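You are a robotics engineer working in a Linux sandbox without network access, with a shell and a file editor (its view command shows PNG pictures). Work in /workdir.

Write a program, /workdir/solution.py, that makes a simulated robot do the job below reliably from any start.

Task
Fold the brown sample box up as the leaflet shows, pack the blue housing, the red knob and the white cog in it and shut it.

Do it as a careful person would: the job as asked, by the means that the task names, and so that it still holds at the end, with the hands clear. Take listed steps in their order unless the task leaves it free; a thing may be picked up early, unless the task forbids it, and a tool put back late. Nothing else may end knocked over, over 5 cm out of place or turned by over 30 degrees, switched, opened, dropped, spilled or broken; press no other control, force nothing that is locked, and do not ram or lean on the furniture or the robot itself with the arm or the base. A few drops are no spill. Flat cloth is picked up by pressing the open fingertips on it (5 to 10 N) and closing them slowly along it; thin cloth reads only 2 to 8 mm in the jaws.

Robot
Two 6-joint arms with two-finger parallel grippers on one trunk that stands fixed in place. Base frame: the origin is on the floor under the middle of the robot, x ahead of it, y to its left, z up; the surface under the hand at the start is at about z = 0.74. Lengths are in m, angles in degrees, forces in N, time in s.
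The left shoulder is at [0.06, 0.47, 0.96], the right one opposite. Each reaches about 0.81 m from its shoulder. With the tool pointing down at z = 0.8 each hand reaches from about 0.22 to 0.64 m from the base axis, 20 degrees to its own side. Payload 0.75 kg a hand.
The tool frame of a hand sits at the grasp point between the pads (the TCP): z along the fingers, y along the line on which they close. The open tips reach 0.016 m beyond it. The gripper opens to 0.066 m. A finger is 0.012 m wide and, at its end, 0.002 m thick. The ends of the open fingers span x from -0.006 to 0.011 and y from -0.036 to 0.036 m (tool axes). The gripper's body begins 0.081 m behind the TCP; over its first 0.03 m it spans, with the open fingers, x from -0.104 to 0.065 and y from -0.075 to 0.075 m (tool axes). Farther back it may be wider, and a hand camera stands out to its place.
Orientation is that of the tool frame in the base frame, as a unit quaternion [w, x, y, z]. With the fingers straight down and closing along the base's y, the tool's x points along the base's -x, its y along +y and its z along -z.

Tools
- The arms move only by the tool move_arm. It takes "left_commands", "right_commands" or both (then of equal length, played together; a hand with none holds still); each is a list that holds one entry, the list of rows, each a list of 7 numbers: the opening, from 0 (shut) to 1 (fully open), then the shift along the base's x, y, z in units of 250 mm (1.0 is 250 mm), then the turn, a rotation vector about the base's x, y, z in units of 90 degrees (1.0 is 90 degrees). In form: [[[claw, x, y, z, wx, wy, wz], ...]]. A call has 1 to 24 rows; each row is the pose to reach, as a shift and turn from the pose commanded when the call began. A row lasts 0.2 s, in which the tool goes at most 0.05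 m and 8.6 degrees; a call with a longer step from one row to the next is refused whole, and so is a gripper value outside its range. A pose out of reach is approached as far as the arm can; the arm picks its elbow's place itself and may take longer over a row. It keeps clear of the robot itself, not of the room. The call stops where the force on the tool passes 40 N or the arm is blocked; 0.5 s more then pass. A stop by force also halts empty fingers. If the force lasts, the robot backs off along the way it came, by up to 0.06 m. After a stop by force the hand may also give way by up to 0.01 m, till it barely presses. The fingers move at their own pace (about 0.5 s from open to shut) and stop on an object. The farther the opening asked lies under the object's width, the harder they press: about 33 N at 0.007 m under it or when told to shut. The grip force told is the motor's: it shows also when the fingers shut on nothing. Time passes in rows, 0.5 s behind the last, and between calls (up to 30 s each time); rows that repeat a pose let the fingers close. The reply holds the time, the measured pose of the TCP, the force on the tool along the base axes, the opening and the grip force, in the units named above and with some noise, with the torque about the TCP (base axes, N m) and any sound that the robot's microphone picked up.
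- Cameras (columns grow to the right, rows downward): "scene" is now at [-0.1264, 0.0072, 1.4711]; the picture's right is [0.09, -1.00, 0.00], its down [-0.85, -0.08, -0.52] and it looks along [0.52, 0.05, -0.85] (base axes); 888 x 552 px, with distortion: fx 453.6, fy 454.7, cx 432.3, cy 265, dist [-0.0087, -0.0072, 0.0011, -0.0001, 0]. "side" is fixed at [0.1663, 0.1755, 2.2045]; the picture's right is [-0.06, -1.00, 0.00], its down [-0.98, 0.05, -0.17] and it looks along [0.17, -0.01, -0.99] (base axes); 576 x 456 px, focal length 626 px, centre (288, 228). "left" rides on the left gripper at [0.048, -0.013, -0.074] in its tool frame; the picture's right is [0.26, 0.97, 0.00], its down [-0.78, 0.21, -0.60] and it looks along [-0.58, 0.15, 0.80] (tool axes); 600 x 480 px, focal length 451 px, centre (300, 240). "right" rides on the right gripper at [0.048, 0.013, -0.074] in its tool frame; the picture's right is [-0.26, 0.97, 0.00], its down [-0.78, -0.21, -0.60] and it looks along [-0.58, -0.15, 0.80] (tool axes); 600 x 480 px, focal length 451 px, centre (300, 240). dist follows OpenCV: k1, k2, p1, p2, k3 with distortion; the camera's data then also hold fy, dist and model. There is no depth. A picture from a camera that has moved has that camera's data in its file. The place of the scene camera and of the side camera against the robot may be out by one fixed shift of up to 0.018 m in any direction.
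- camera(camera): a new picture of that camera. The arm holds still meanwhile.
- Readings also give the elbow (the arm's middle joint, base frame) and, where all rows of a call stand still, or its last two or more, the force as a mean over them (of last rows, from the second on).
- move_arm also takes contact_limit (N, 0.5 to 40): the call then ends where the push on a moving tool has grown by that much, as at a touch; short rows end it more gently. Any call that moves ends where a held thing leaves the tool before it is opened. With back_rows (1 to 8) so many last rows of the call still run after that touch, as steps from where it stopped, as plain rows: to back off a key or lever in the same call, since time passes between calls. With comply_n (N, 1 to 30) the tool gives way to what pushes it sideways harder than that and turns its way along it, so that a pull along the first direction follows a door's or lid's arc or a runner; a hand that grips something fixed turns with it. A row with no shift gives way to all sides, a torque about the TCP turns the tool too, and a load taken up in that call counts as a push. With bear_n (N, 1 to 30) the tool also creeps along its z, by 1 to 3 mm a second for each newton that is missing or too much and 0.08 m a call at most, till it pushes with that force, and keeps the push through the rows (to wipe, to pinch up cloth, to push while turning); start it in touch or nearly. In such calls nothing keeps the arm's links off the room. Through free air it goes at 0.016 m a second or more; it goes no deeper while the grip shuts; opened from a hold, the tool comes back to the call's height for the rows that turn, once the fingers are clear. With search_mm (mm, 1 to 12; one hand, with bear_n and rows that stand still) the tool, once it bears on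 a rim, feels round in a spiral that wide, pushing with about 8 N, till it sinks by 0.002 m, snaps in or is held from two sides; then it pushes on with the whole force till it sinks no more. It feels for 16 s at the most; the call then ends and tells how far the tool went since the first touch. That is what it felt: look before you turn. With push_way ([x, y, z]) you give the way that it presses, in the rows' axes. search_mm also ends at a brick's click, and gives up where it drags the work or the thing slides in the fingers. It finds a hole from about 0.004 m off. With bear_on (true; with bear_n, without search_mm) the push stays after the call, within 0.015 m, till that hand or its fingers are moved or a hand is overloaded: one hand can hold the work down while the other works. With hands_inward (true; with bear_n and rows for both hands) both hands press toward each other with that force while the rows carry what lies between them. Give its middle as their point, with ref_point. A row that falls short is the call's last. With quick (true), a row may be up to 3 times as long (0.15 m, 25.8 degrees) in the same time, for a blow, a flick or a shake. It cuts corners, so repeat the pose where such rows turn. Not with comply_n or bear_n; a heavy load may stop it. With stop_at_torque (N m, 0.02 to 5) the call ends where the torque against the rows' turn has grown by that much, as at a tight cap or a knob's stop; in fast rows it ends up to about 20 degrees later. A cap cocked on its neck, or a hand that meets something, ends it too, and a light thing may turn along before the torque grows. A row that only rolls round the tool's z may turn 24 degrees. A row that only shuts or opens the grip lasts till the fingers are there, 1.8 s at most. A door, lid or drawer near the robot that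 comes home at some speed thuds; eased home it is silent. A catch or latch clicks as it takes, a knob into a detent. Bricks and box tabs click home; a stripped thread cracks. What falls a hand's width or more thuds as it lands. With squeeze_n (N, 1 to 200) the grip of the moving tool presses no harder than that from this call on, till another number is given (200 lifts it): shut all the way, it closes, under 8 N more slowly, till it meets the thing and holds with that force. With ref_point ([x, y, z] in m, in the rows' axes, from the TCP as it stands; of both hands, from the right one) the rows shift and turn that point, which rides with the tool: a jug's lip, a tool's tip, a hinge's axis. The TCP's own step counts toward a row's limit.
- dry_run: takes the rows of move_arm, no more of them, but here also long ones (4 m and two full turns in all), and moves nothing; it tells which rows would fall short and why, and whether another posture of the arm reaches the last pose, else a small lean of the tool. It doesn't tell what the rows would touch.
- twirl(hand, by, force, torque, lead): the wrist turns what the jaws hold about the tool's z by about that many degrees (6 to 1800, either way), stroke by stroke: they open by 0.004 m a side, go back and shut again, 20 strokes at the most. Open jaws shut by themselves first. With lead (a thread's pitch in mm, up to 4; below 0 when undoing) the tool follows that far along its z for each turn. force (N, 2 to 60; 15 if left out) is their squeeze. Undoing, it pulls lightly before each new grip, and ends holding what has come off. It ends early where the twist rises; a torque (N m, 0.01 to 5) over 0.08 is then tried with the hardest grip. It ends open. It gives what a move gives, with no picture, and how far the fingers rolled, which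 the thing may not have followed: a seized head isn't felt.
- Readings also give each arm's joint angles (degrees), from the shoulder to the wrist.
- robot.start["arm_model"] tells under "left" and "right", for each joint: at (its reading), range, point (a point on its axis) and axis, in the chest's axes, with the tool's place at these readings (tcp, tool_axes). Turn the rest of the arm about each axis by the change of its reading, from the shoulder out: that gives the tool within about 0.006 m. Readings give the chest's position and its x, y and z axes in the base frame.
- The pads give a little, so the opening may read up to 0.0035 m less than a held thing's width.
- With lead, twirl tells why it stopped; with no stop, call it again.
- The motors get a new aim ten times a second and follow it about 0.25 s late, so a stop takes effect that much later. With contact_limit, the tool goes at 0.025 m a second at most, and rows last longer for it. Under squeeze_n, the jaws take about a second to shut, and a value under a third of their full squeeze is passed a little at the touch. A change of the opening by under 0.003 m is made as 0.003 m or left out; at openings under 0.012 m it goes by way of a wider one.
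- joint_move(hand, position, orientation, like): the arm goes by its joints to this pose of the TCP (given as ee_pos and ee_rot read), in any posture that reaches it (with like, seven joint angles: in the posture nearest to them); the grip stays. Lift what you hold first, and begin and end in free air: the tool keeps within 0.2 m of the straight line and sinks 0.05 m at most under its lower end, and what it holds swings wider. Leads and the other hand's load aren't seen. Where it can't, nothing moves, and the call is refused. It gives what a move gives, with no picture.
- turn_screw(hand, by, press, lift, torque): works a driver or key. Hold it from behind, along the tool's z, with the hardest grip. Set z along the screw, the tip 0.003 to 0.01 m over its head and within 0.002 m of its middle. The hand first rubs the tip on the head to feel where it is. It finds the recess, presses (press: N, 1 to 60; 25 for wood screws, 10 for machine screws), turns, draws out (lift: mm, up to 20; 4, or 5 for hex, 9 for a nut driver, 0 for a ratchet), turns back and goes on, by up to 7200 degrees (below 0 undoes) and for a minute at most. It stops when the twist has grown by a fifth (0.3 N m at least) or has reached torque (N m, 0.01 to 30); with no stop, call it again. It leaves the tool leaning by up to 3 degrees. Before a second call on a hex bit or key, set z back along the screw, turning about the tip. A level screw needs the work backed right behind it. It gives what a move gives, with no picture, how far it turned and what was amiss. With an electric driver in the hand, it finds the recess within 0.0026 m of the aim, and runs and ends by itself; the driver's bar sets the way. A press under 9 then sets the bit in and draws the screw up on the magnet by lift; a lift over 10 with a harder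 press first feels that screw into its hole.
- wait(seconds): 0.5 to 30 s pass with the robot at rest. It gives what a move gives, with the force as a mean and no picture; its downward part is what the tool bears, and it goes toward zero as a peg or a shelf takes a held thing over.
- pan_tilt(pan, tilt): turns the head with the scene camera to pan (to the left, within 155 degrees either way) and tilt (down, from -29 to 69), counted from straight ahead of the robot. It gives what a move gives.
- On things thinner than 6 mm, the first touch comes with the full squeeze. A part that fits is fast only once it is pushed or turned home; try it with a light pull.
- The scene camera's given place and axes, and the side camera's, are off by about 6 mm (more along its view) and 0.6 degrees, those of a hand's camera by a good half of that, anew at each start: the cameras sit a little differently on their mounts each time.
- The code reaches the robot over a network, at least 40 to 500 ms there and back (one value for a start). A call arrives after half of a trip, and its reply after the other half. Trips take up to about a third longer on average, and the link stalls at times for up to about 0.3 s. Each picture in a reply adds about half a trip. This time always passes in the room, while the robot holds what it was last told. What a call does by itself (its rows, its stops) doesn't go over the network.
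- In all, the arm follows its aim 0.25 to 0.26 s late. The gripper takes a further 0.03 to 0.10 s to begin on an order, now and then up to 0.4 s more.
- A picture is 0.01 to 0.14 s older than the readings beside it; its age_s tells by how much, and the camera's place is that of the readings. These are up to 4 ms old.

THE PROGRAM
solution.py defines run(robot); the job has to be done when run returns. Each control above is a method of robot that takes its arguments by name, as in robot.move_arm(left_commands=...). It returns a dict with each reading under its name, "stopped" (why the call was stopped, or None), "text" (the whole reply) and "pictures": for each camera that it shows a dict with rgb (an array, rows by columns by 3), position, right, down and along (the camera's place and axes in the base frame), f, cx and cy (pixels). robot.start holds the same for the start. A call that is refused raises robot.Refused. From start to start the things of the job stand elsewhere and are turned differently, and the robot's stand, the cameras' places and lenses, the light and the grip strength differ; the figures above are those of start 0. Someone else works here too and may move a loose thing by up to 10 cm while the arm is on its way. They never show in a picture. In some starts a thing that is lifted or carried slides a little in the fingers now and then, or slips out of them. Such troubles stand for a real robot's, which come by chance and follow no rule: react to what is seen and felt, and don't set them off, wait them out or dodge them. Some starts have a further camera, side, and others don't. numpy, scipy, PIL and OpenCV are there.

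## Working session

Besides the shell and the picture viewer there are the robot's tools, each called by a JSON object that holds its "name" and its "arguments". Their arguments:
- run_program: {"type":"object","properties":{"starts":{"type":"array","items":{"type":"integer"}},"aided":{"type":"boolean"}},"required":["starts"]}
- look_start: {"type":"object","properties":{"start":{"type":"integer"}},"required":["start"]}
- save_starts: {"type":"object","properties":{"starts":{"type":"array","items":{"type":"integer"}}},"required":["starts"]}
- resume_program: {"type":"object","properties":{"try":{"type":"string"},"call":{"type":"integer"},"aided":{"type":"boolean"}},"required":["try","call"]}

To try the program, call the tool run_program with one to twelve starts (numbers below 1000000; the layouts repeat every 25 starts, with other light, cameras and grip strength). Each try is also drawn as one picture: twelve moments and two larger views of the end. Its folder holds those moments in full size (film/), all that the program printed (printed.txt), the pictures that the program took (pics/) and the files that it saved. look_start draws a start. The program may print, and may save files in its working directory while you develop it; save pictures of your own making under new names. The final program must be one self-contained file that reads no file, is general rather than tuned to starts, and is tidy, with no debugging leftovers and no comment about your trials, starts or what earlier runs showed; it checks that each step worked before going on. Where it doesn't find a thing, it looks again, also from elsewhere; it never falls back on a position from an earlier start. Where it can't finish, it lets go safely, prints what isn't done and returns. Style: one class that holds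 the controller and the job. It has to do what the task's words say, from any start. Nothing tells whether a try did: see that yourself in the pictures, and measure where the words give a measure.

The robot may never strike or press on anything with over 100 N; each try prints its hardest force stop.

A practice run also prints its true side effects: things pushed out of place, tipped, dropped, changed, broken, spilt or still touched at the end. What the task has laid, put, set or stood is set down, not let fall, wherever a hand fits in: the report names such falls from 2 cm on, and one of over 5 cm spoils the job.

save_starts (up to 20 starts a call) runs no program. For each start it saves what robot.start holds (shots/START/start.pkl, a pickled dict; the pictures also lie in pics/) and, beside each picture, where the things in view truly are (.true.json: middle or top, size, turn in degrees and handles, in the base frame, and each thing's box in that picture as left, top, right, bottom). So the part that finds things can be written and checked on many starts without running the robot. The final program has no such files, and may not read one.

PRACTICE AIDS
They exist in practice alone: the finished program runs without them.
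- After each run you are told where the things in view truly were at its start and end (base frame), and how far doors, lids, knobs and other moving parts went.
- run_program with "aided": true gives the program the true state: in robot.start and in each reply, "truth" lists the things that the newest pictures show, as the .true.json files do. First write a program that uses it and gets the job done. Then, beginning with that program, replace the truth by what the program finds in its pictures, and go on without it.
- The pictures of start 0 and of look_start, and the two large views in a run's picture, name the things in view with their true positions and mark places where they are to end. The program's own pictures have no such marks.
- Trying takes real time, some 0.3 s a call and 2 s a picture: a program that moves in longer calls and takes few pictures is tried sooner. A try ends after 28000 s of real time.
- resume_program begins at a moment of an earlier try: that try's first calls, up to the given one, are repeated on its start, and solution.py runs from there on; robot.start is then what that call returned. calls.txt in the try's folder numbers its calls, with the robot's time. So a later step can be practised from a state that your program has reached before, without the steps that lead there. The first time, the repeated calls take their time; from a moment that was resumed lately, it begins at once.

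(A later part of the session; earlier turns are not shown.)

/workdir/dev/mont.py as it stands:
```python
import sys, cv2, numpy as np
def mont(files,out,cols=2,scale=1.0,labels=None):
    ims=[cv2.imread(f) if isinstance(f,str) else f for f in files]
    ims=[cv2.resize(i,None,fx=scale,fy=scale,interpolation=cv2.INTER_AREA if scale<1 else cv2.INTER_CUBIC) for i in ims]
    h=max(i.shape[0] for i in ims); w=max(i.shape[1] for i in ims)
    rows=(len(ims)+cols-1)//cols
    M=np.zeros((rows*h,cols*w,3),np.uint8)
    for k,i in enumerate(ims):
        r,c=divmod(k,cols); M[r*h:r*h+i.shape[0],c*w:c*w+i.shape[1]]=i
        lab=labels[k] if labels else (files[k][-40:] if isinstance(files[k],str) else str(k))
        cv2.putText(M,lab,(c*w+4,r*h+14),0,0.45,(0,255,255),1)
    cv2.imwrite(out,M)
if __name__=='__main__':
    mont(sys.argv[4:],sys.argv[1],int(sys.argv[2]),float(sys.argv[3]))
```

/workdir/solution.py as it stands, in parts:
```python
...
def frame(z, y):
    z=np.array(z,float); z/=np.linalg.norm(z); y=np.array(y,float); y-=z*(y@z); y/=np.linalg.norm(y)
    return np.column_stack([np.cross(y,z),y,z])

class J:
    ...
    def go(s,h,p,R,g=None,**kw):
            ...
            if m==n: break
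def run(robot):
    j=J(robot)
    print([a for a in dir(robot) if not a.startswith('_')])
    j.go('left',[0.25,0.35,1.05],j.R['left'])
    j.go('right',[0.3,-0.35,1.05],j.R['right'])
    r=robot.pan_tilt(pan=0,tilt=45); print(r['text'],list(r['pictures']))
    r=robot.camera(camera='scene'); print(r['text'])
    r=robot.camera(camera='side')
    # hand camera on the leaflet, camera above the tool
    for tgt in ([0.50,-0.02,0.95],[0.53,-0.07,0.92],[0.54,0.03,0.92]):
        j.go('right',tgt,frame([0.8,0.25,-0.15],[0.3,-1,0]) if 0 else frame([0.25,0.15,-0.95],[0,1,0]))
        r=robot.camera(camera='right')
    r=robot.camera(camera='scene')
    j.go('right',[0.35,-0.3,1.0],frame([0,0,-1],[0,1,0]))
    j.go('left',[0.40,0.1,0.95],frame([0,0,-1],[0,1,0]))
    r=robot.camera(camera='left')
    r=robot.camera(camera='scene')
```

{"name": "run_program", "arguments": {"starts": [0], "aided": true}}

```text
start 0: the program ran to its end; ended at 15 s after 16 calls; force stops 0; side effects: none; picture: runs/002_start0/film.png
truly, at the start (base frame, m): brown sample box middle [0.43, 0.012, 0.741], turned 21.0 degrees; blue housing middle [0.398, 0.533, 0.75], turned 168.0 degrees; brown sample box inside top [0.429, 0.014, 0.743], turned 21.0 degrees; red knob middle [0.351, -0.314, 0.75], turned -62.0 degrees; white cog middle [0.512, -0.243, 0.75], turned -19.0 degrees; brown sample box left front ear middle [0.358, -0.13, 0.741], turned to -0.0 degrees (shut 90.0, open 0.0); brown sample box lid middle [0.354, 0.21, 0.741], turned to 0.0 degrees (shut 90.0, open 0.0); brown sample box back wall middle [0.391, 0.113, 0.741], turned to -0.0 degrees (shut 90.0, open 0.0); brown sample box left lid wing middle [0.252, 0.174, 0.741], turned to 0.0 degrees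 (shut 90.0, open 0.0); brown sample box left back ear middle [0.281, 0.07, 0.741], turned to 0.0 degrees (shut 90.0, open 0.0); brown sample box inner wall middle [0.49, -0.144, 0.741], turned to -0.0 degrees (shut 90.0, open 0.0); brown sample box wall top middle [0.479, -0.117, 0.741], turned to -0.0 degrees (shut 90.0, open 0.0); brown sample box front wall middle [0.469, -0.089, 0.741], turned to -0.0 degrees (shut 90.0, open 0.0); brown sample box lid flap middle [0.318, 0.301, 0.741], turned to 0.0 degrees (shut 90.0, open 0.0); brown sample box right lid wing middle [0.453, 0.251, 0.741], turned to 0.0 degrees (shut 90.0, open 0.0); brown sample box left side middle [0.319, -0.03, 0.741], turned to 0.0 degrees (shut 90.0, open 0.0)
truly, at the end (base frame, m): brown sample box middle [0.43, 0.012, 0.741], turned 21.0 degrees; blue housing middle [0.398, 0.533, 0.75], turned 168.0 degrees; brown sample box inside top [0.429, 0.014, 0.743], turned 21.0 degrees; red knob middle [0.351, -0.314, 0.75], turned -62.0 degrees; white cog middle [0.512, -0.243, 0.75], turned -19.0 degrees; brown sample box back wall middle [0.391, 0.113, 0.741], turned to -0.0 degrees (shut 90.0, open 0.0); brown sample box right back ear middle [0.501, 0.155, 0.741], turned to 0.0 degrees (shut 90.0, open 0.0); brown sample box lid middle [0.354, 0.21, 0.741], turned to 0.0 degrees (shut 90.0, open 0.0); brown sample box left back ear middle [0.281, 0.07, 0.741], turned to 0.0 degrees (shut 90.0, open 0.0); brown sample box right side middle [0.54, 0.055, 0.741], turned to 0.0 degrees (shut 90.0, open 0.0); brown sample box left side middle [0.319, -0.03, 0.741], turned to 0.0 degrees (shut 90.0, open 0.0); brown sample box right lid wing middle [0.453, 0.251, 0.741], turned to 0.0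 degrees (shut 90.0, open 0.0); brown sample box left lid wing middle [0.252, 0.174, 0.741], turned to 0.0 degrees (shut 90.0, open 0.0); brown sample box front wall middle [0.469, -0.089, 0.741], turned to -0.0 degrees (shut 90.0, open 0.0); brown sample box lid flap middle [0.318, 0.301, 0.741], turned to 0.0 degrees (shut 90.0, open 0.0); brown sample box right front ear middle [0.578, -0.046, 0.741], turned to -0.0 degrees (shut 90.0, open 0.0)
truly, parts that move: brown sample box left front ear turns from 90 (shut) to 0 (open) degrees: -0 at the start, -0 to -0 on the way, -0 at the end; brown sample box lid turns from 90 (shut) to 0 (open) degrees: 0 at the start, 0 to 0 on the way, 0 at the end; brown sample box back wall turns from 90 (shut) to 0 (open) degrees: -0 at the start, -0 to -0 on the way, -0 at the end; brown sample box left lid wing turns from 90 (shut) to 0 (open) degrees: 0 at the start, 0 to 0 on the way, 0 at the end; brown sample box left back ear turns from 90 (shut) to 0 (open) degrees: 0 at the start, 0 to 0 on the way, 0 at the end; brown sample box inner wall turns from 90 (shut) to 0 (open) degrees: -0 at the start, -0 to -0 on the way, -0 at the end; brown sample box wall top turns from 90 (shut) to 0 (open) degrees: -0 at the start, -0 to -0 on the way, -0 at the end; brown sample box front wall turns from 90 (shut) to 0 (open) degrees: -0 at the start, -0 to -0 on the way, -0 at the end
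nt angles: [32.3, -24.7, 0.0, 115.3, 0.2, 89.8, 32.1]
left_elbow: [-0.0001, 0.5081, 1.257]
right_ee_pos: [0.5304, -0.0314, 0.9143]
right_ee_rot: [0.124, -0.013, 0.99, 0.072]
right_force: [-2.9, -2.0, 2.1]
right_moment: [-0.08, 0.2, 0.03]
right_gripper_width: 0.066
right_finger_force: 0.0
right_joint angles: [44.2, 63.8, 0.0, 13.3, -3.7, 86.9, 42.4]
right_elbow: [0.272, -0.264, 1.039]
right hand out of reach, approached as far as the arm can: row 2 (row 2: the arm is stretched; short by 0.028 m and 0.0 degrees)
right joints allow a turn about the tool's z of: [130.0, -210.0]
chest position: [0.0, -0.0, 0.9601]
chest axes: [[1.0, 0.0, 0.0], [0.0, 1.0, 0.0], [0.0, 0.0, 1.0]]
head pan, tilt: [-0.1, 45.0]
cmd [0.54 0.03 0.92] err [-0.0096 -0.0614 -0.0057]
real 1.3585541248321533 []
time_s: 12.8
left_ee_pos: [0.2519, 0.348, 1.0544]
left_ee_rot: [-0.004, 0.002, 1.0, 0.001]
left_force: [5.4, -4.1, 2.5]
left_moment: [-0.12, -0.3, 0.02]
left_gripper_width: 0.066
left_finger_force: 0.0
left_joint angles: [32.3, -24.7, 0.0, 115.3, 0.2, 89.8, 32.1]
left_elbow: [-0.0001, 0.5081, 1.257]
right_ee_pos: [0.3452, -0.3582, 1.0007]
right_ee_rot: [-0.002, 0.002, 1.0, 0.003]
right_force: [10.2, 3.6, 0.2]
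right_moment: [0.11, -0.2, -0.06]
right_gripper_width: 0.066
right_finger_force: 0.2
right_joint angles: [21.1, -8.6, 0.0, 111.1, 0.4, 77.6, 21.2]
right_elbow: [0.073, -0.4651, 1.2659]
right joints allow a turn about the tool's z of: [150.0, -190.0]
chest position: [0.0, -0.0, 0.9601]
chest axes: [[1.0, 0.0, 0.0], [0.0, 1.0, 0.0], [0.0, 0.0, 1.0]]
head pan, tilt: [-0.1, 45.0]
cmd [ 0.35 -0.3   1.  ] err [-0.0048 -0.0582  0.0007]
real 0.9942419528961182 []
time_s: 15.0
left_ee_pos: [0.3983, 0.1029, 0.9498]
left_ee_rot: [-0.001, 0.0, 1.0, 0.0]
left_force: [-9.6, 9.8, -2.2]
left_moment: [-0.13, -0.26, -0.02]
left_gripper_width: 0.066
left_finger_force: 0.0
left_joint angles: [47.3, 30.1, 0.0, 67.5, 0.1, 82.4, 47.3]
left_elbow: [0.1969, 0.321, 1.1898]
right_ee_pos: [0.3442, -0.3588, 1.0008]
right_ee_rot: [-0.004, 0.001, 1.0, 0.002]
right_force: [10.2, 3.7, 0.3]
right_moment: [0.07, -0.24, -0.04]
right_gripper_width: 0.066
right_finger_force: 0.1
right_joint angles: [21.1, -8.7, 0.0, 111.2, 0.4, 77.8, 21.1]
right_elbow: [0.072, -0.465, 1.2658]
left joints allow a turn about the tool's z of: [220.0, -120.0]
chest position: [0.0, -0.0, 0.9601]
chest axes: [[1.0, 0.0, 0.0], [0.0, 1.0, 0.0], [0.0, 0.0, 1.0]]
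head pan, tilt: [-0.1, 45.0]
cmd [0.4  0.1  0.95] err [-0.0017  0.0029 -0.0002]
```

```bash
cd /workdir; ls runs/002_start0 runs/002_start0/pics; cat runs/002_start0/calls.txt | cut -c1-200; grep -E "^(real|cmd|\[|right hand|left hand)" runs/002_start0/printed.txt; cd runs/002_start0/pics; python3 ../../../dev/mont.py /workdir/v/m1.png 3 1.0 *_right.png *_left.png
```

```text
runs/002_start0:
calls.txt
film
film.png
pics
printed.txt
solution.py

runs/002_start0/pics:
000_left.json
000_left.png
000_right.json
000_right.png
000_scene.json
000_scene.png
000_side.json
000_side.png
004_scene.json
004_scene.png
005_side.json
005_side.png
007_right.json
007_right.png
009_right.json
009_right.png
012_right.json
012_right.png
013_scene.json
013_scene.png
017_left.json
017_left.png
018_scene.json
018_scene.png
1 1.8 s move_arm
2 3.4 s move_arm
3 4.6 s pan_tilt
4 4.7 s camera
5 4.8 s camera
6 7.5 s move_arm
7 7.5 s camera
8 8.6 s move_arm
9 8.6 s camera
10 9.7 s move_arm
11 9.8 s camera
12 9.9 s camera
13 12.8 s move_arm
14 15.0 s move_arm
15 15.0 s camera
16 15.1 s camera
['Refused', 'start']
real 0.8583662509918213 []
cmd [0.25 0.35 1.05] err [ 0.0023 -0.0025  0.0047]
real 0.7274127006530762 []
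cmd [ 0.3  -0.35  1.05] err [0.0031 0.0025 0.0026]
real 1.2466540336608887 []
cmd [ 0.5  -0.02  0.95] err [-0.0022 -0.0019 -0.0018]
real 0.47254300117492676 []
cmd [ 0.53 -0.07  0.92] err [ 0.0008 -0.0051 -0.0177]
real 0.5286951065063477 []
right hand out of reach, approached as far as the arm can: row 2 (row 2: the arm is stretched; short by 0.028 m and 0.0 degrees)
cmd [0.54 0.03 0.92] err [-0.0096 -0.0614 -0.0057]
real 1.3585541248321533 []
cmd [ 0.35 -0.3   1.  ] err [-0.0048 -0.0582  0.0007]
real 0.9942419528961182 []
cmd [0.4  0.1  0.95] err [-0.0017  0.0029 -0.0002]
```

View /workdir/v/m1.png

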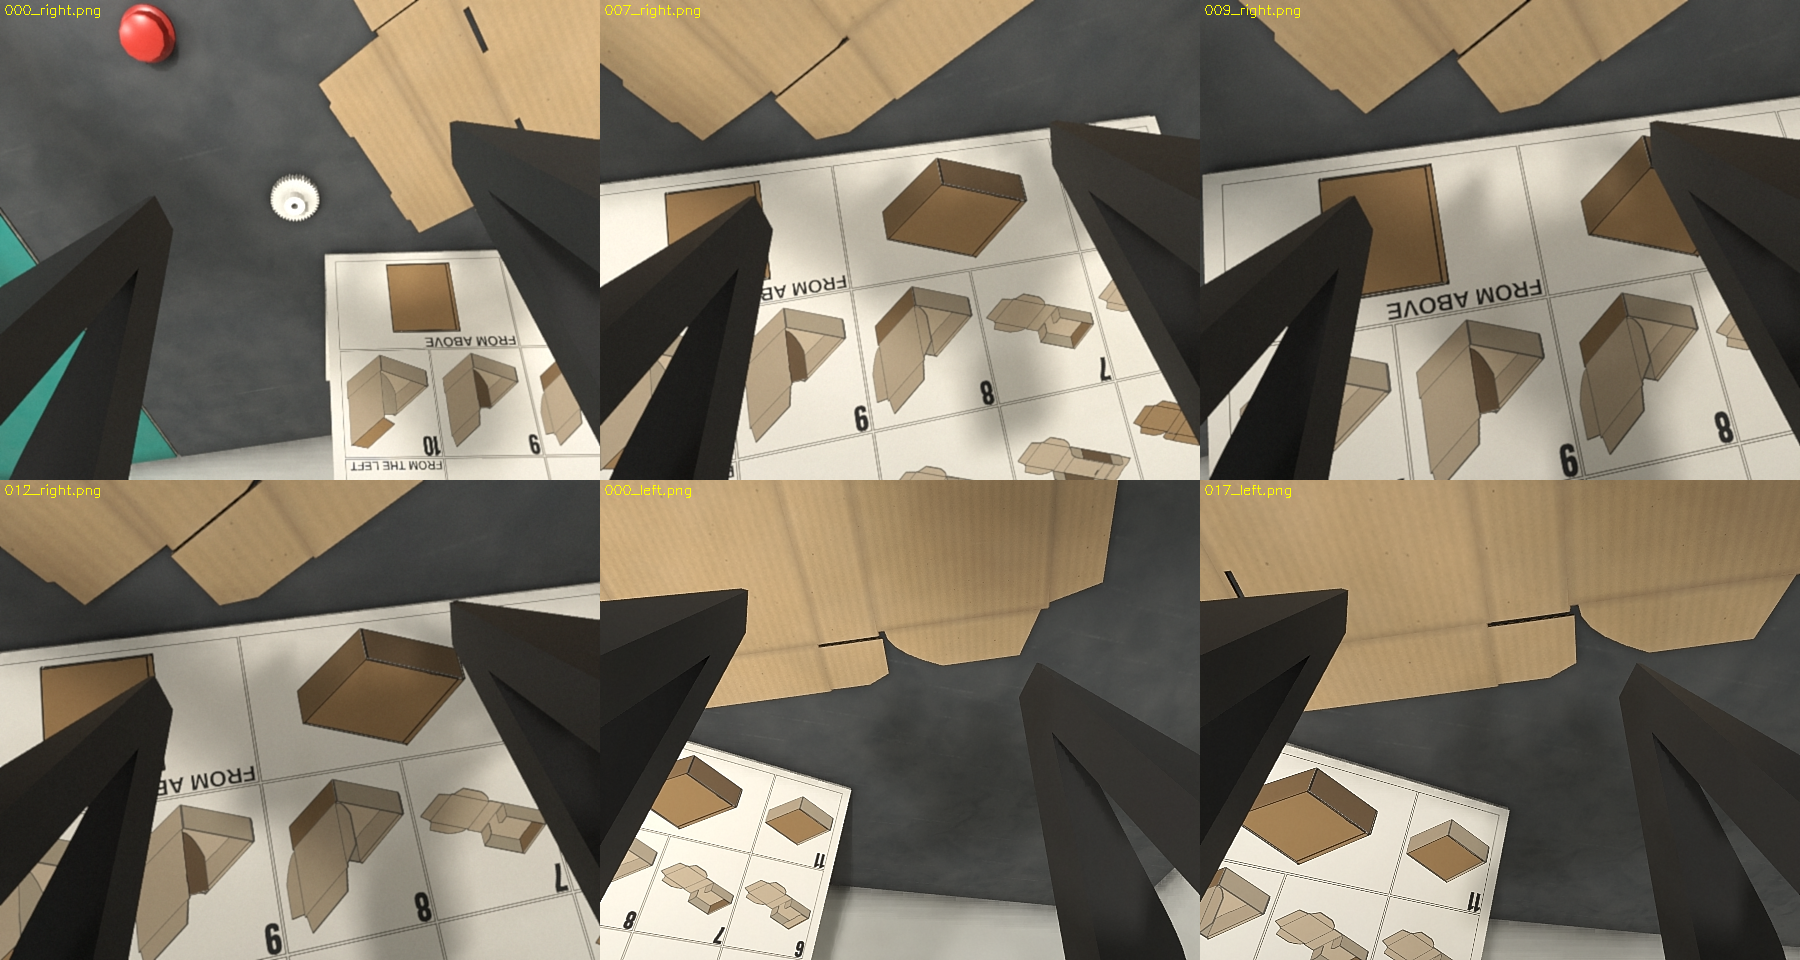

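```bash
cd /workdir; python3 - <<'E'
import re
s=open('solution.py').read()
i=s.index('def run(robot):')
s=s[:i]+'''def run(robot):
    j=J(robot)
    j.go('left',[0.25,0.40,1.05],j.R['left'])
    for tgt,z in (([0.55,-0.07,1.0],[0.6,0.35,-0.8]),([0.60,-0.07,0.98],[0.5,0.35,-0.8]),([0.60,-0.0,0.98],[0.5,0.5,-0.7]),([0.60,0.04,0.98],[0.5,0.6,-0.6]),([0.56,0.04,0.98],[0.4,0.6,-0.6])):
        j.go('right',tgt,frame(z,[0,1,0]))
        r=robot.camera(camera='right')
    r=robot.camera(camera='scene')
'''
open('solution.py','w').write(s)
E
python3 dev/mont.py v/m1.png 2 1.0 runs/002_start0/pics/{004_scene,005_side,013_scene,018_scene}.png
```

```text
(no output)
```

View /workdir/v/m1.png

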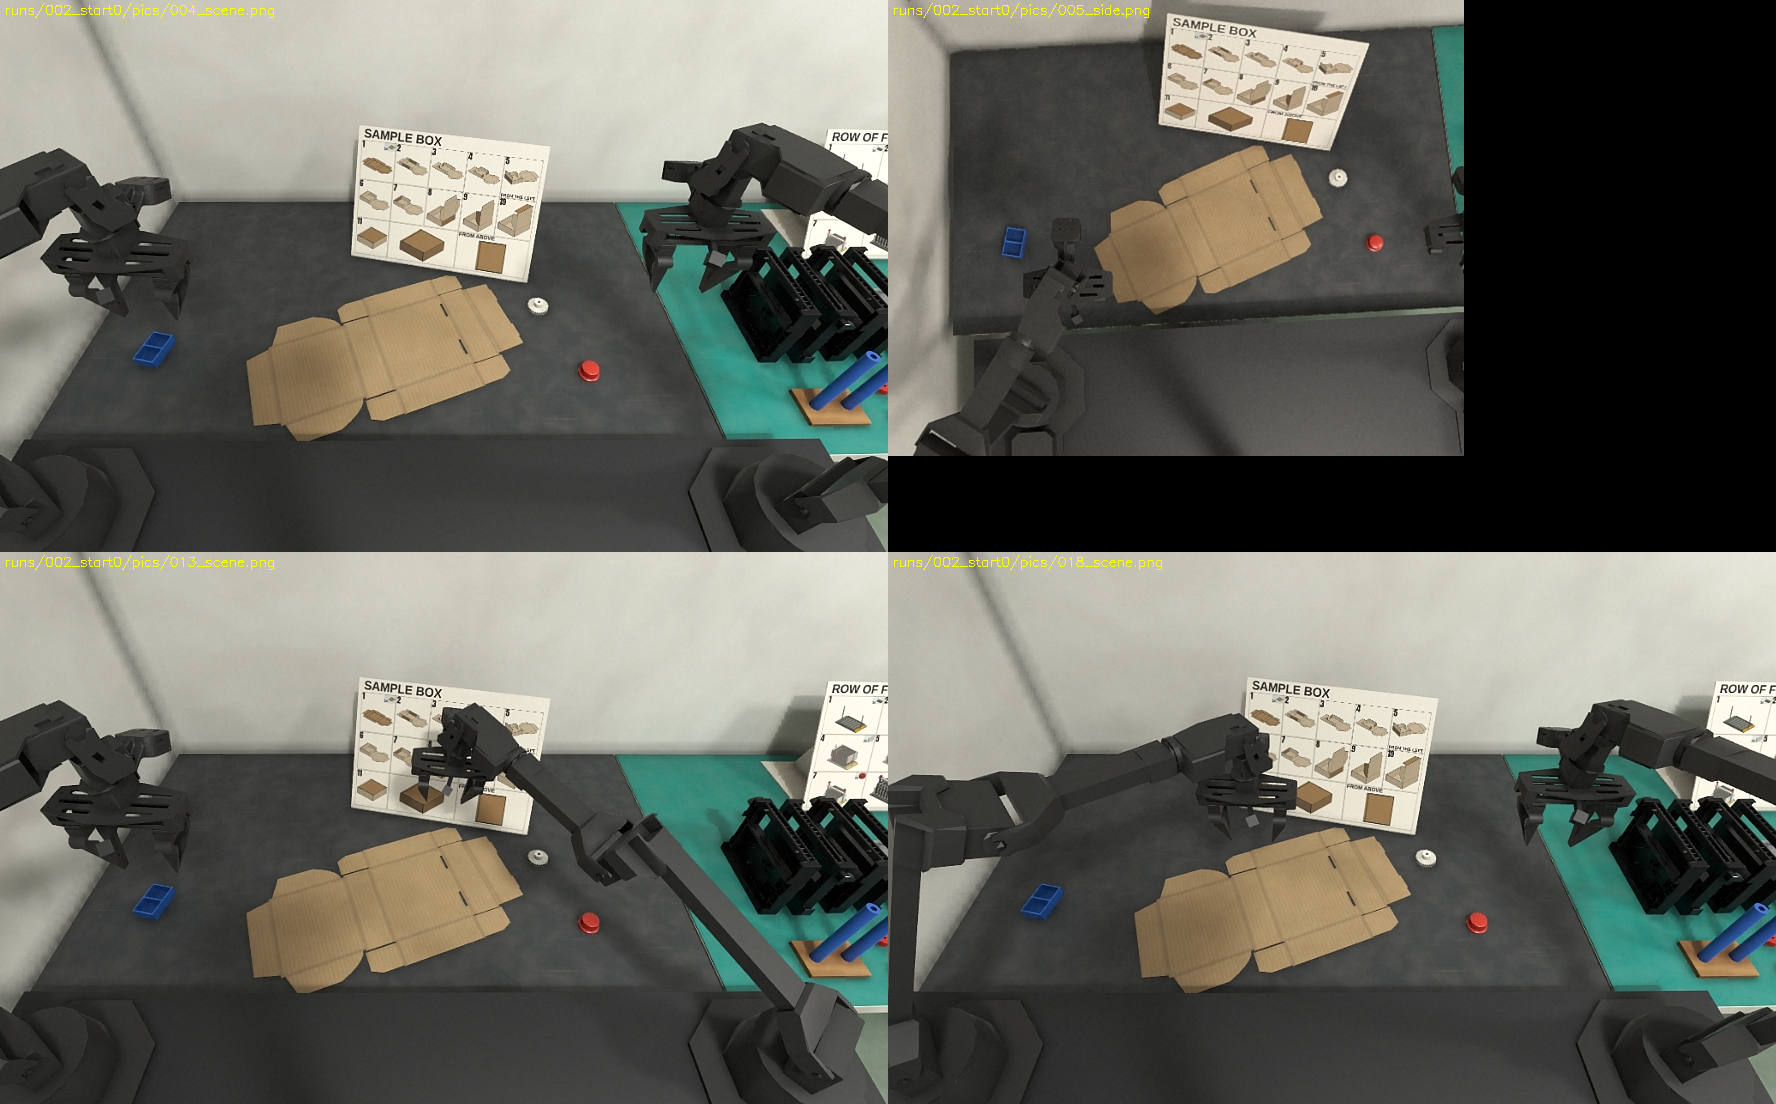

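{"name": "run_program", "arguments": {"starts": [0], "aided": true}}

```text
start 0: the program ran to its end; ended at 8 s after 12 calls; force stops 0; side effects: none; picture: runs/003_start0/film.png
truly, at the start (base frame, m): brown sample box middle [0.43, 0.012, 0.741], turned 21.0 degrees; blue housing middle [0.398, 0.533, 0.75], turned 168.0 degrees; brown sample box inside top [0.429, 0.014, 0.743], turned 21.0 degrees; red knob middle [0.351, -0.314, 0.75], turned -62.0 degrees; white cog middle [0.512, -0.243, 0.75], turned -19.0 degrees; brown sample box left front ear middle [0.358, -0.13, 0.741], turned to -0.0 degrees (shut 90.0, open 0.0); brown sample box lid middle [0.354, 0.21, 0.741], turned to 0.0 degrees (shut 90.0, open 0.0); brown sample box back wall middle [0.391, 0.113, 0.741], turned to -0.0 degrees (shut 90.0, open 0.0); brown sample box left lid wing middle [0.252, 0.174, 0.741], turned to 0.0 degrees (shut 90.0, open 0.0); brown sample box left back ear middle [0.281, 0.07, 0.741], turned to 0.0 degrees (shut 90.0, open 0.0); brown sample box inner wall middle [0.49, -0.144, 0.741], turned to -0.0 degrees (shut 90.0, open 0.0); brown sample box wall top middle [0.479, -0.117, 0.741], turned to -0.0 degrees (shut 90.0, open 0.0); brown sample box front wall middle [0.469, -0.089, 0.741], turned to -0.0 degrees (shut 90.0, open 0.0); brown sample box lid flap middle [0.318, 0.301, 0.741], turned to 0.0 degrees (shut 90.0, open 0.0); brown sample box right lid wing middle [0.453, 0.251, 0.741], turned to 0.0 degrees (shut 90.0, open 0.0); brown sample box left side middle [0.319, -0.03, 0.741], turned to 0.0 degrees (shut 90.0, open 0.0)
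truly, at the end (base frame, m): brown sample box middle [0.43, 0.012, 0.741], turned 21.0 degrees; blue housing middle [0.398, 0.533, 0.75], turned 168.0 degrees; brown sample box inside top [0.429, 0.014, 0.743], turned 21.0 degrees; red knob middle [0.351, -0.314, 0.75], turned -62.0 degrees; white cog middle [0.512, -0.243, 0.75], turned -19.0 degrees; leaflet middle [0.721, -0.046, 0.873], turned -102.0 degrees; brown sample box right side middle [0.54, 0.055, 0.741], turned to 0.0 degrees (shut 90.0, open 0.0); brown sample box right front ear middle [0.578, -0.046, 0.741], turned to -0.0 degrees (shut 90.0, open 0.0); brown sample box right back ear middle [0.501, 0.155, 0.741], turned to 0.0 degrees (shut 90.0, open 0.0); brown sample box front wall middle [0.469, -0.089, 0.741], turned to -0.0 degrees (shut 90.0, open 0.0); brown sample box wall top middle [0.479, -0.117, 0.741], turned to -0.0 degrees (shut 90.0, open 0.0); brown sample box back wall middle [0.391, 0.113, 0.741], turned to -0.0 degrees (shut 90.0, open 0.0); brown sample box inner wall middle [0.49, -0.144, 0.741], turned to -0.0 degrees (shut 90.0, open 0.0); brown sample box right lid wing middle [0.453, 0.251, 0.741], turned to 0.0 degrees (shut 90.0, open 0.0); brown sample box left side middle [0.319, -0.03, 0.741], turned to 0.0 degrees (shut 90.0, open 0.0); brown sample box lid flap middle [0.318, 0.301, 0.741], turned to 0.0 degrees (shut 90.0, open 0.0)
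truly, parts that move: brown sample box left front ear turns from 90 (shut) to 0 (open) degrees: -0 at the start, -0 to -0 on the way, -0 at the end; brown sample box lid turns from 90 (shut) to 0 (open) degrees: 0 at the start, 0 to 0 on the way, 0 at the end; brown sample box back wall turns from 90 (shut) to 0 (open) degrees: -0 at the start, -0 to -0 on the way, -0 at the end; brown sample box left lid wing turns from 90 (shut) to 0 (open) degrees: 0 at the start, 0 to 0 on the way, 0 at the end; brown sample box left back ear turns from 90 (shut) to 0 (open) degrees: 0 at the start, 0 to 0 on the way, 0 at the end; brown sample box inner wall turns from 90 (shut) to 0 (open) degrees: -0 at the start, -0 to -0 on the way, -0 at the end; brown sample box wall top turns from 90 (shut) to 0 (open) degrees: -0 at the start, -0 to -0 on the way, -0 at the end; brown sample box front wall turns from 90 (shut) to 0 (open) degrees: -0 at the start, -0 to -0 on the way, -0 at the end
0.0]
left_force: [6.2, -3.9, 2.1]
left_moment: [-0.03, -0.32, 0.0]
left_gripper_width: 0.066
left_finger_force: 0.0
left_joint angles: [20.4, -29.0, 0.0, 118.5, 0.2, 91.0, 20.2]
left_elbow: [-0.0281, 0.5031, 1.251]
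right_ee_pos: [0.5987, -0.0002, 0.9744]
right_ee_rot: [0.293, -0.08, 0.92, 0.246]
right_force: [-4.3, -3.5, 0.8]
right_moment: [0.01, -0.19, -0.01]
right_gripper_width: 0.066
right_finger_force: 0.0
right_joint angles: [40.1, 52.7, 0.0, 33.3, 4.6, 49.2, 28.5]
right_elbow: [0.2701, -0.2929, 1.0949]
right joints allow a turn about the tool's z of: [140.0, -200.0]
chest position: [0.0, -0.0, 0.9601]
chest axes: [[1.0, 0.0, 0.0], [0.0, 1.0, 0.0], [0.0, 0.0, 1.0]]
head pan, tilt: [5.1, 58.4]
cmd [0.6  0.   0.98] err [-0.0013 -0.0002 -0.0056]
real 0.5913071632385254 []
time_s: 7.4
left_ee_pos: [0.2519, 0.3979, 1.0538]
left_ee_rot: [-0.004, 0.001, 1.0, 0.0]
left_force: [7.1, -2.7, 1.5]
left_moment: [-0.05, -0.32, 0.01]
left_gripper_width: 0.066
left_finger_force: 0.0
left_joint angles: [20.4, -29.0, 0.0, 118.5, 0.2, 91.0, 20.2]
left_elbow: [-0.0281, 0.5031, 1.251]
right_ee_pos: [0.5979, 0.0382, 0.9728]
right_ee_rot: [0.317, -0.111, 0.894, 0.297]
right_force: [-18.3, -15.0, -0.6]
right_moment: [-0.22, 0.07, 0.01]
right_gripper_width: 0.066
right_finger_force: 0.2
right_joint angles: [41.5, 58.5, 0.0, 25.4, 9.7, 45.4, 23.8]
right_elbow: [0.2751, -0.2801, 1.0661]
right joints allow a turn about the tool's z of: [150.0, -190.0]
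chest position: [0.0, -0.0, 0.9601]
chest axes: [[1.0, 0.0, 0.0], [0.0, 1.0, 0.0], [0.0, 0.0, 1.0]]
head pan, tilt: [5.1, 58.4]
cmd [0.6  0.04 0.98] err [-0.0021 -0.0018 -0.0072]
real 0.44150686264038086 []
time_s: 8.2
left_ee_pos: [0.2519, 0.3979, 1.0538]
left_ee_rot: [-0.004, 0.001, 1.0, 0.0]
left_force: [6.3, -2.8, 2.1]
left_moment: [-0.04, -0.32, 0.03]
left_gripper_width: 0.066
left_finger_force: 0.0
left_joint angles: [20.4, -29.0, 0.0, 118.5, 0.2, 91.0, 20.2]
left_elbow: [-0.0281, 0.5031, 1.251]
right_ee_pos: [0.5623, 0.0393, 0.9612]
right_ee_rot: [0.266, -0.099, 0.904, 0.32]
right_force: [19.7, 18.1, 0.7]
right_moment: [-0.18, 0.0, 0.0]
right_gripper_width: 0.066
right_finger_force: 0.1
right_joint angles: [42.5, 50.0, 0.0, 43.0, 16.6, 39.8, 21.8]
right_elbow: [0.2579, -0.2889, 1.1069]
right joints allow a turn about the tool's z of: [150.0, -190.0]
chest position: [0.0, -0.0, 0.9601]
chest axes: [[1.0, 0.0, 0.0], [0.0, 1.0, 0.0], [0.0, 0.0, 1.0]]
head pan, tilt: [5.1, 58.4]
cmd [0.56 0.04 0.98] err [ 0.0023 -0.0007 -0.0188]
```

```bash
cd /workdir; python3 - <<'E'
import cv2,glob,sys
sys.path.insert(0,'dev')
from mont import mont
fs=sorted(glob.glob('runs/003_start0/pics/*_right.png'))[1:]
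ims=[cv2.rotate(cv2.imread(f),cv2.ROTATE_180) for f in fs]
mont([ims[0],ims[1],ims[3],ims[4]],'v/m1.png',2,1.5)
E
```

```text
(no output)
```

View /workdir/v/m1.png

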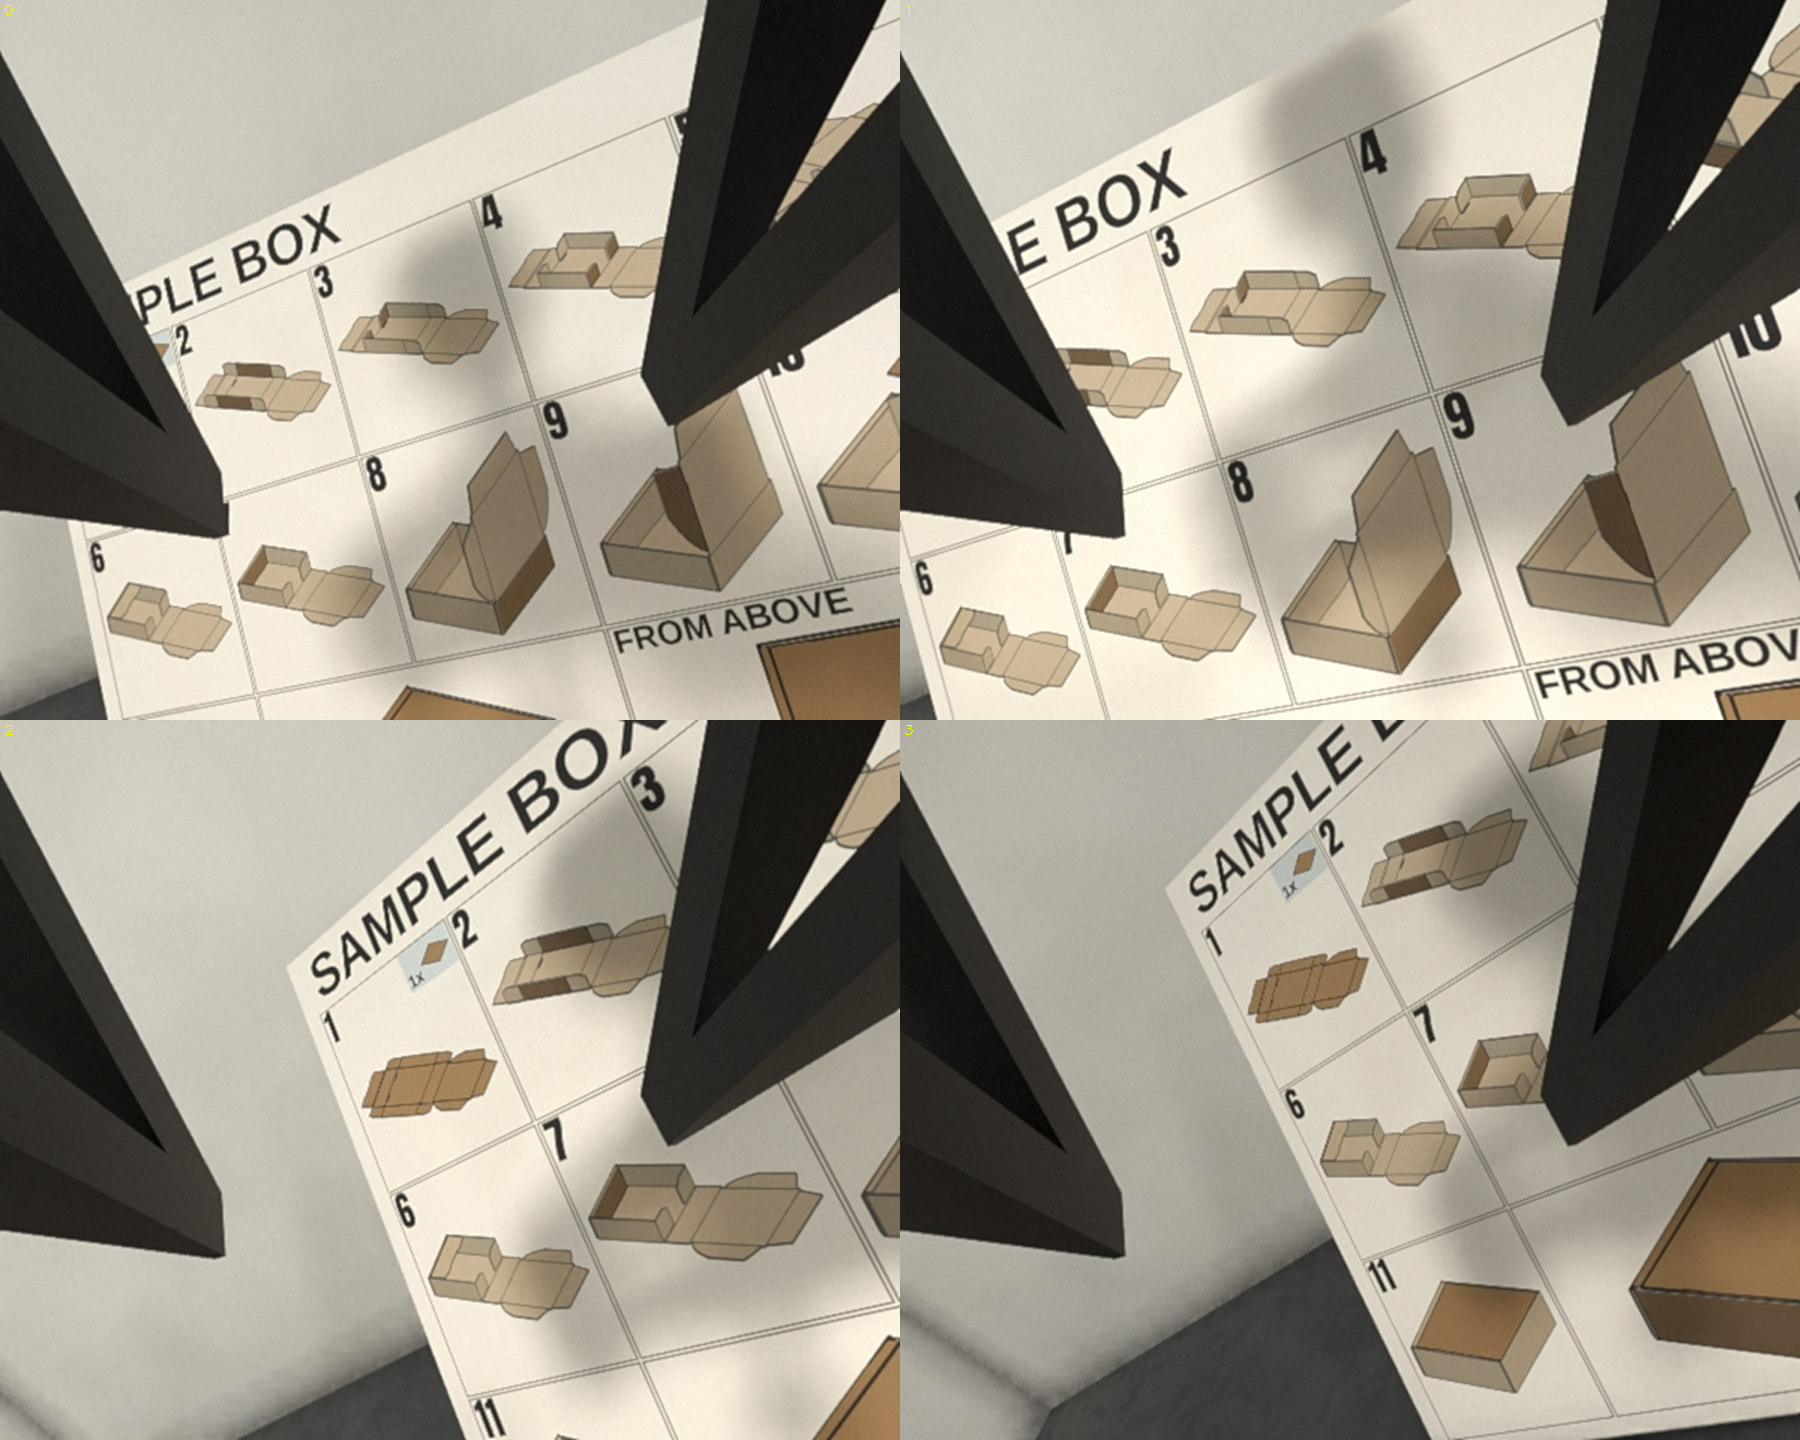

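```bash
cd /workdir; cat > dev/geo.py <<'E'
import json,glob,pickle,numpy as np,collections
acc=collections.defaultdict(list)
POSE={}
for s in range(13):
    T={}
    for f in glob.glob(f'/workdir/shots/{s}/pics/*.true.json'):
        for t in json.load(open(f))['things']: T[t['name']]=t
    b=T['brown sample box']; c=np.array(b['centre'][:2]); a=np.radians(b['yaw'])
    # refine yaw through the points on the long axis
    P=[T[n][k][:2] for n in T for k in('centre','pivot') if k in T[n] and n[17:] in('lid','back wall','front wall','wall top','inner wall','lid flap','')]
    P=np.array(P); u,sv,vt=np.linalg.svd(P-P.mean(0)); d=vt[0]*np.sign(vt[0]@[-np.sin(a),np.cos(a)]); a=np.arctan2(-d[0],d[1])
    POSE[s]=(c[0],c[1],a)
    R=np.array([[np.cos(a),np.sin(a)],[-np.sin(a),np.cos(a)]])
    for n,t in T.items():
        if 'pivot' in t:
            acc[n[17:]].append(np.r_[R@(t['pivot'][:2]-c),R@(t['centre'][:2]-c),R@(t['handles'][0][:2]-c) if 'handles' in t else [0,0]])
    acc['inside'].append(np.r_[R@(T['brown sample box inside']['top'][:2]-c),0,0,0,0])
if __name__=='__main__':
    for n,v in acc.items(): print(n.ljust(18),len(v),np.round(1000*np.mean(v,0),1),np.round(1000*np.std(v,0).max(),1))
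E
python3 dev/geo.py
cat > dev/rect.py <<'E'
import json,cv2,numpy as np
def load(png):
    c=json.load(open(png[:-4]+'.json')); c={k:(np.array(v) if isinstance(v,list) else v) for k,v in c.items()}
    c['rgb']=cv2.imread(png)[:,:,::-1].copy(); return c
def project(c,P):
    d=P-c['position']; z=d@c['along']; x=d@c['right']/z; y=d@c['down']/z
    if 'dist' in c:
        k1,k2,p1,p2,k3=c['dist']; r2=x*x+y*y; k=1+r2*(k1+r2*(k2+r2*k3))
        x,y=x*k+2*p1*x*y+p2*(r2+2*x*x), y*k+p1*(r2+2*y*y)+2*p2*x*y
    return np.stack([c['cx']+c['f']*x,c['cy']+c.get('fy',c['f'])*y],-1)
def rect(c,pose,u=(-.17,.17),v=(-.22,.36),res=0.0004,z=0.743):
    U,V=np.meshgrid(np.arange(u[0],u[1],res),np.arange(v[0],v[1],res),indexing='ij')
    a=pose[2]; P=np.stack([pose[0]+U*np.cos(a)-V*np.sin(a),pose[1]+U*np.sin(a)+V*np.cos(a),U*0+z],-1)
    q=project(c,P).astype(np.float32)
    return cv2.remap(c['rgb'][:,:,::-1],q[...,0],q[...,1],cv2.INTER_CUBIC)
E
cd dev; python3 - <<'E'
from rect import *
from geo import POSE
c=load('../runs/002_start0/pics/004_scene.png')
im=rect(c,POSE[0])
for u in np.arange(-.15,.16,.05): cv2.line(im,(0,int((u+.17)/.0004)),(15,int((u+.17)/.0004)),(0,255,255),1)
for v in np.arange(-.2,.36,.05): cv2.line(im,(int((v+.22)/.0004),0),(int((v+.22)/.0004),15),(0,255,255),1)
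c=load('../runs/002_start0/pics/005_side.png')
im2=rect(c,POSE[0])
cv2.imwrite('../v/m1.png',np.vstack([im,im2]))
E
```

```text
left front ear     11 [-114.6  -70.6 -114.4  -98.4 -105.3 -120.1] 46.5
lid                12 [  4.6 128.    7.6 201.2   0.    0. ] 61.0
back wall          13 [  6.1  76.9   7.9 102.    0.    0. ] 33.7
left lid wing      8 [-33.8 213.1 -52.  220.8 -64.5 235.9] 82.2
left back ear      9 [-97.   91.9 -91.4 119.  -77.9 138.1] 52.4
inner wall         10 [   1.8 -137.     2.2 -162.3    2.2 -179.7] 46.5
wall top           11 [   1.2 -130.7    1.1 -134.2    0.     0. ] 32.9
front wall         13 [  -6.2  -77.2   -8.2 -102.3    0.     0. ] 33.3
lid flap           9 [ 32.  271.1  34.4 291.9  35.9 306.1] 96.1
right lid wing     9 [ 73.  212.5  92.9 216.8 108.3 230.2] 40.7
left side          12 [ -86.3    9.1 -111.3   12.     0.     0. ] 36.1
inside             13 [-0.1  1.5  0.   0.   0.   0. ] 0.8
right front ear    7 [  91.6  -94.8   85.1 -121.2   76.7 -140.7] 57.3
right side         9 [ 84.3 -12.3 108.8 -15.9   0.    0. ] 41.3
right back ear     10 [116.7  63.9 118.5  91.4 116.1 112.9] 49.5
```

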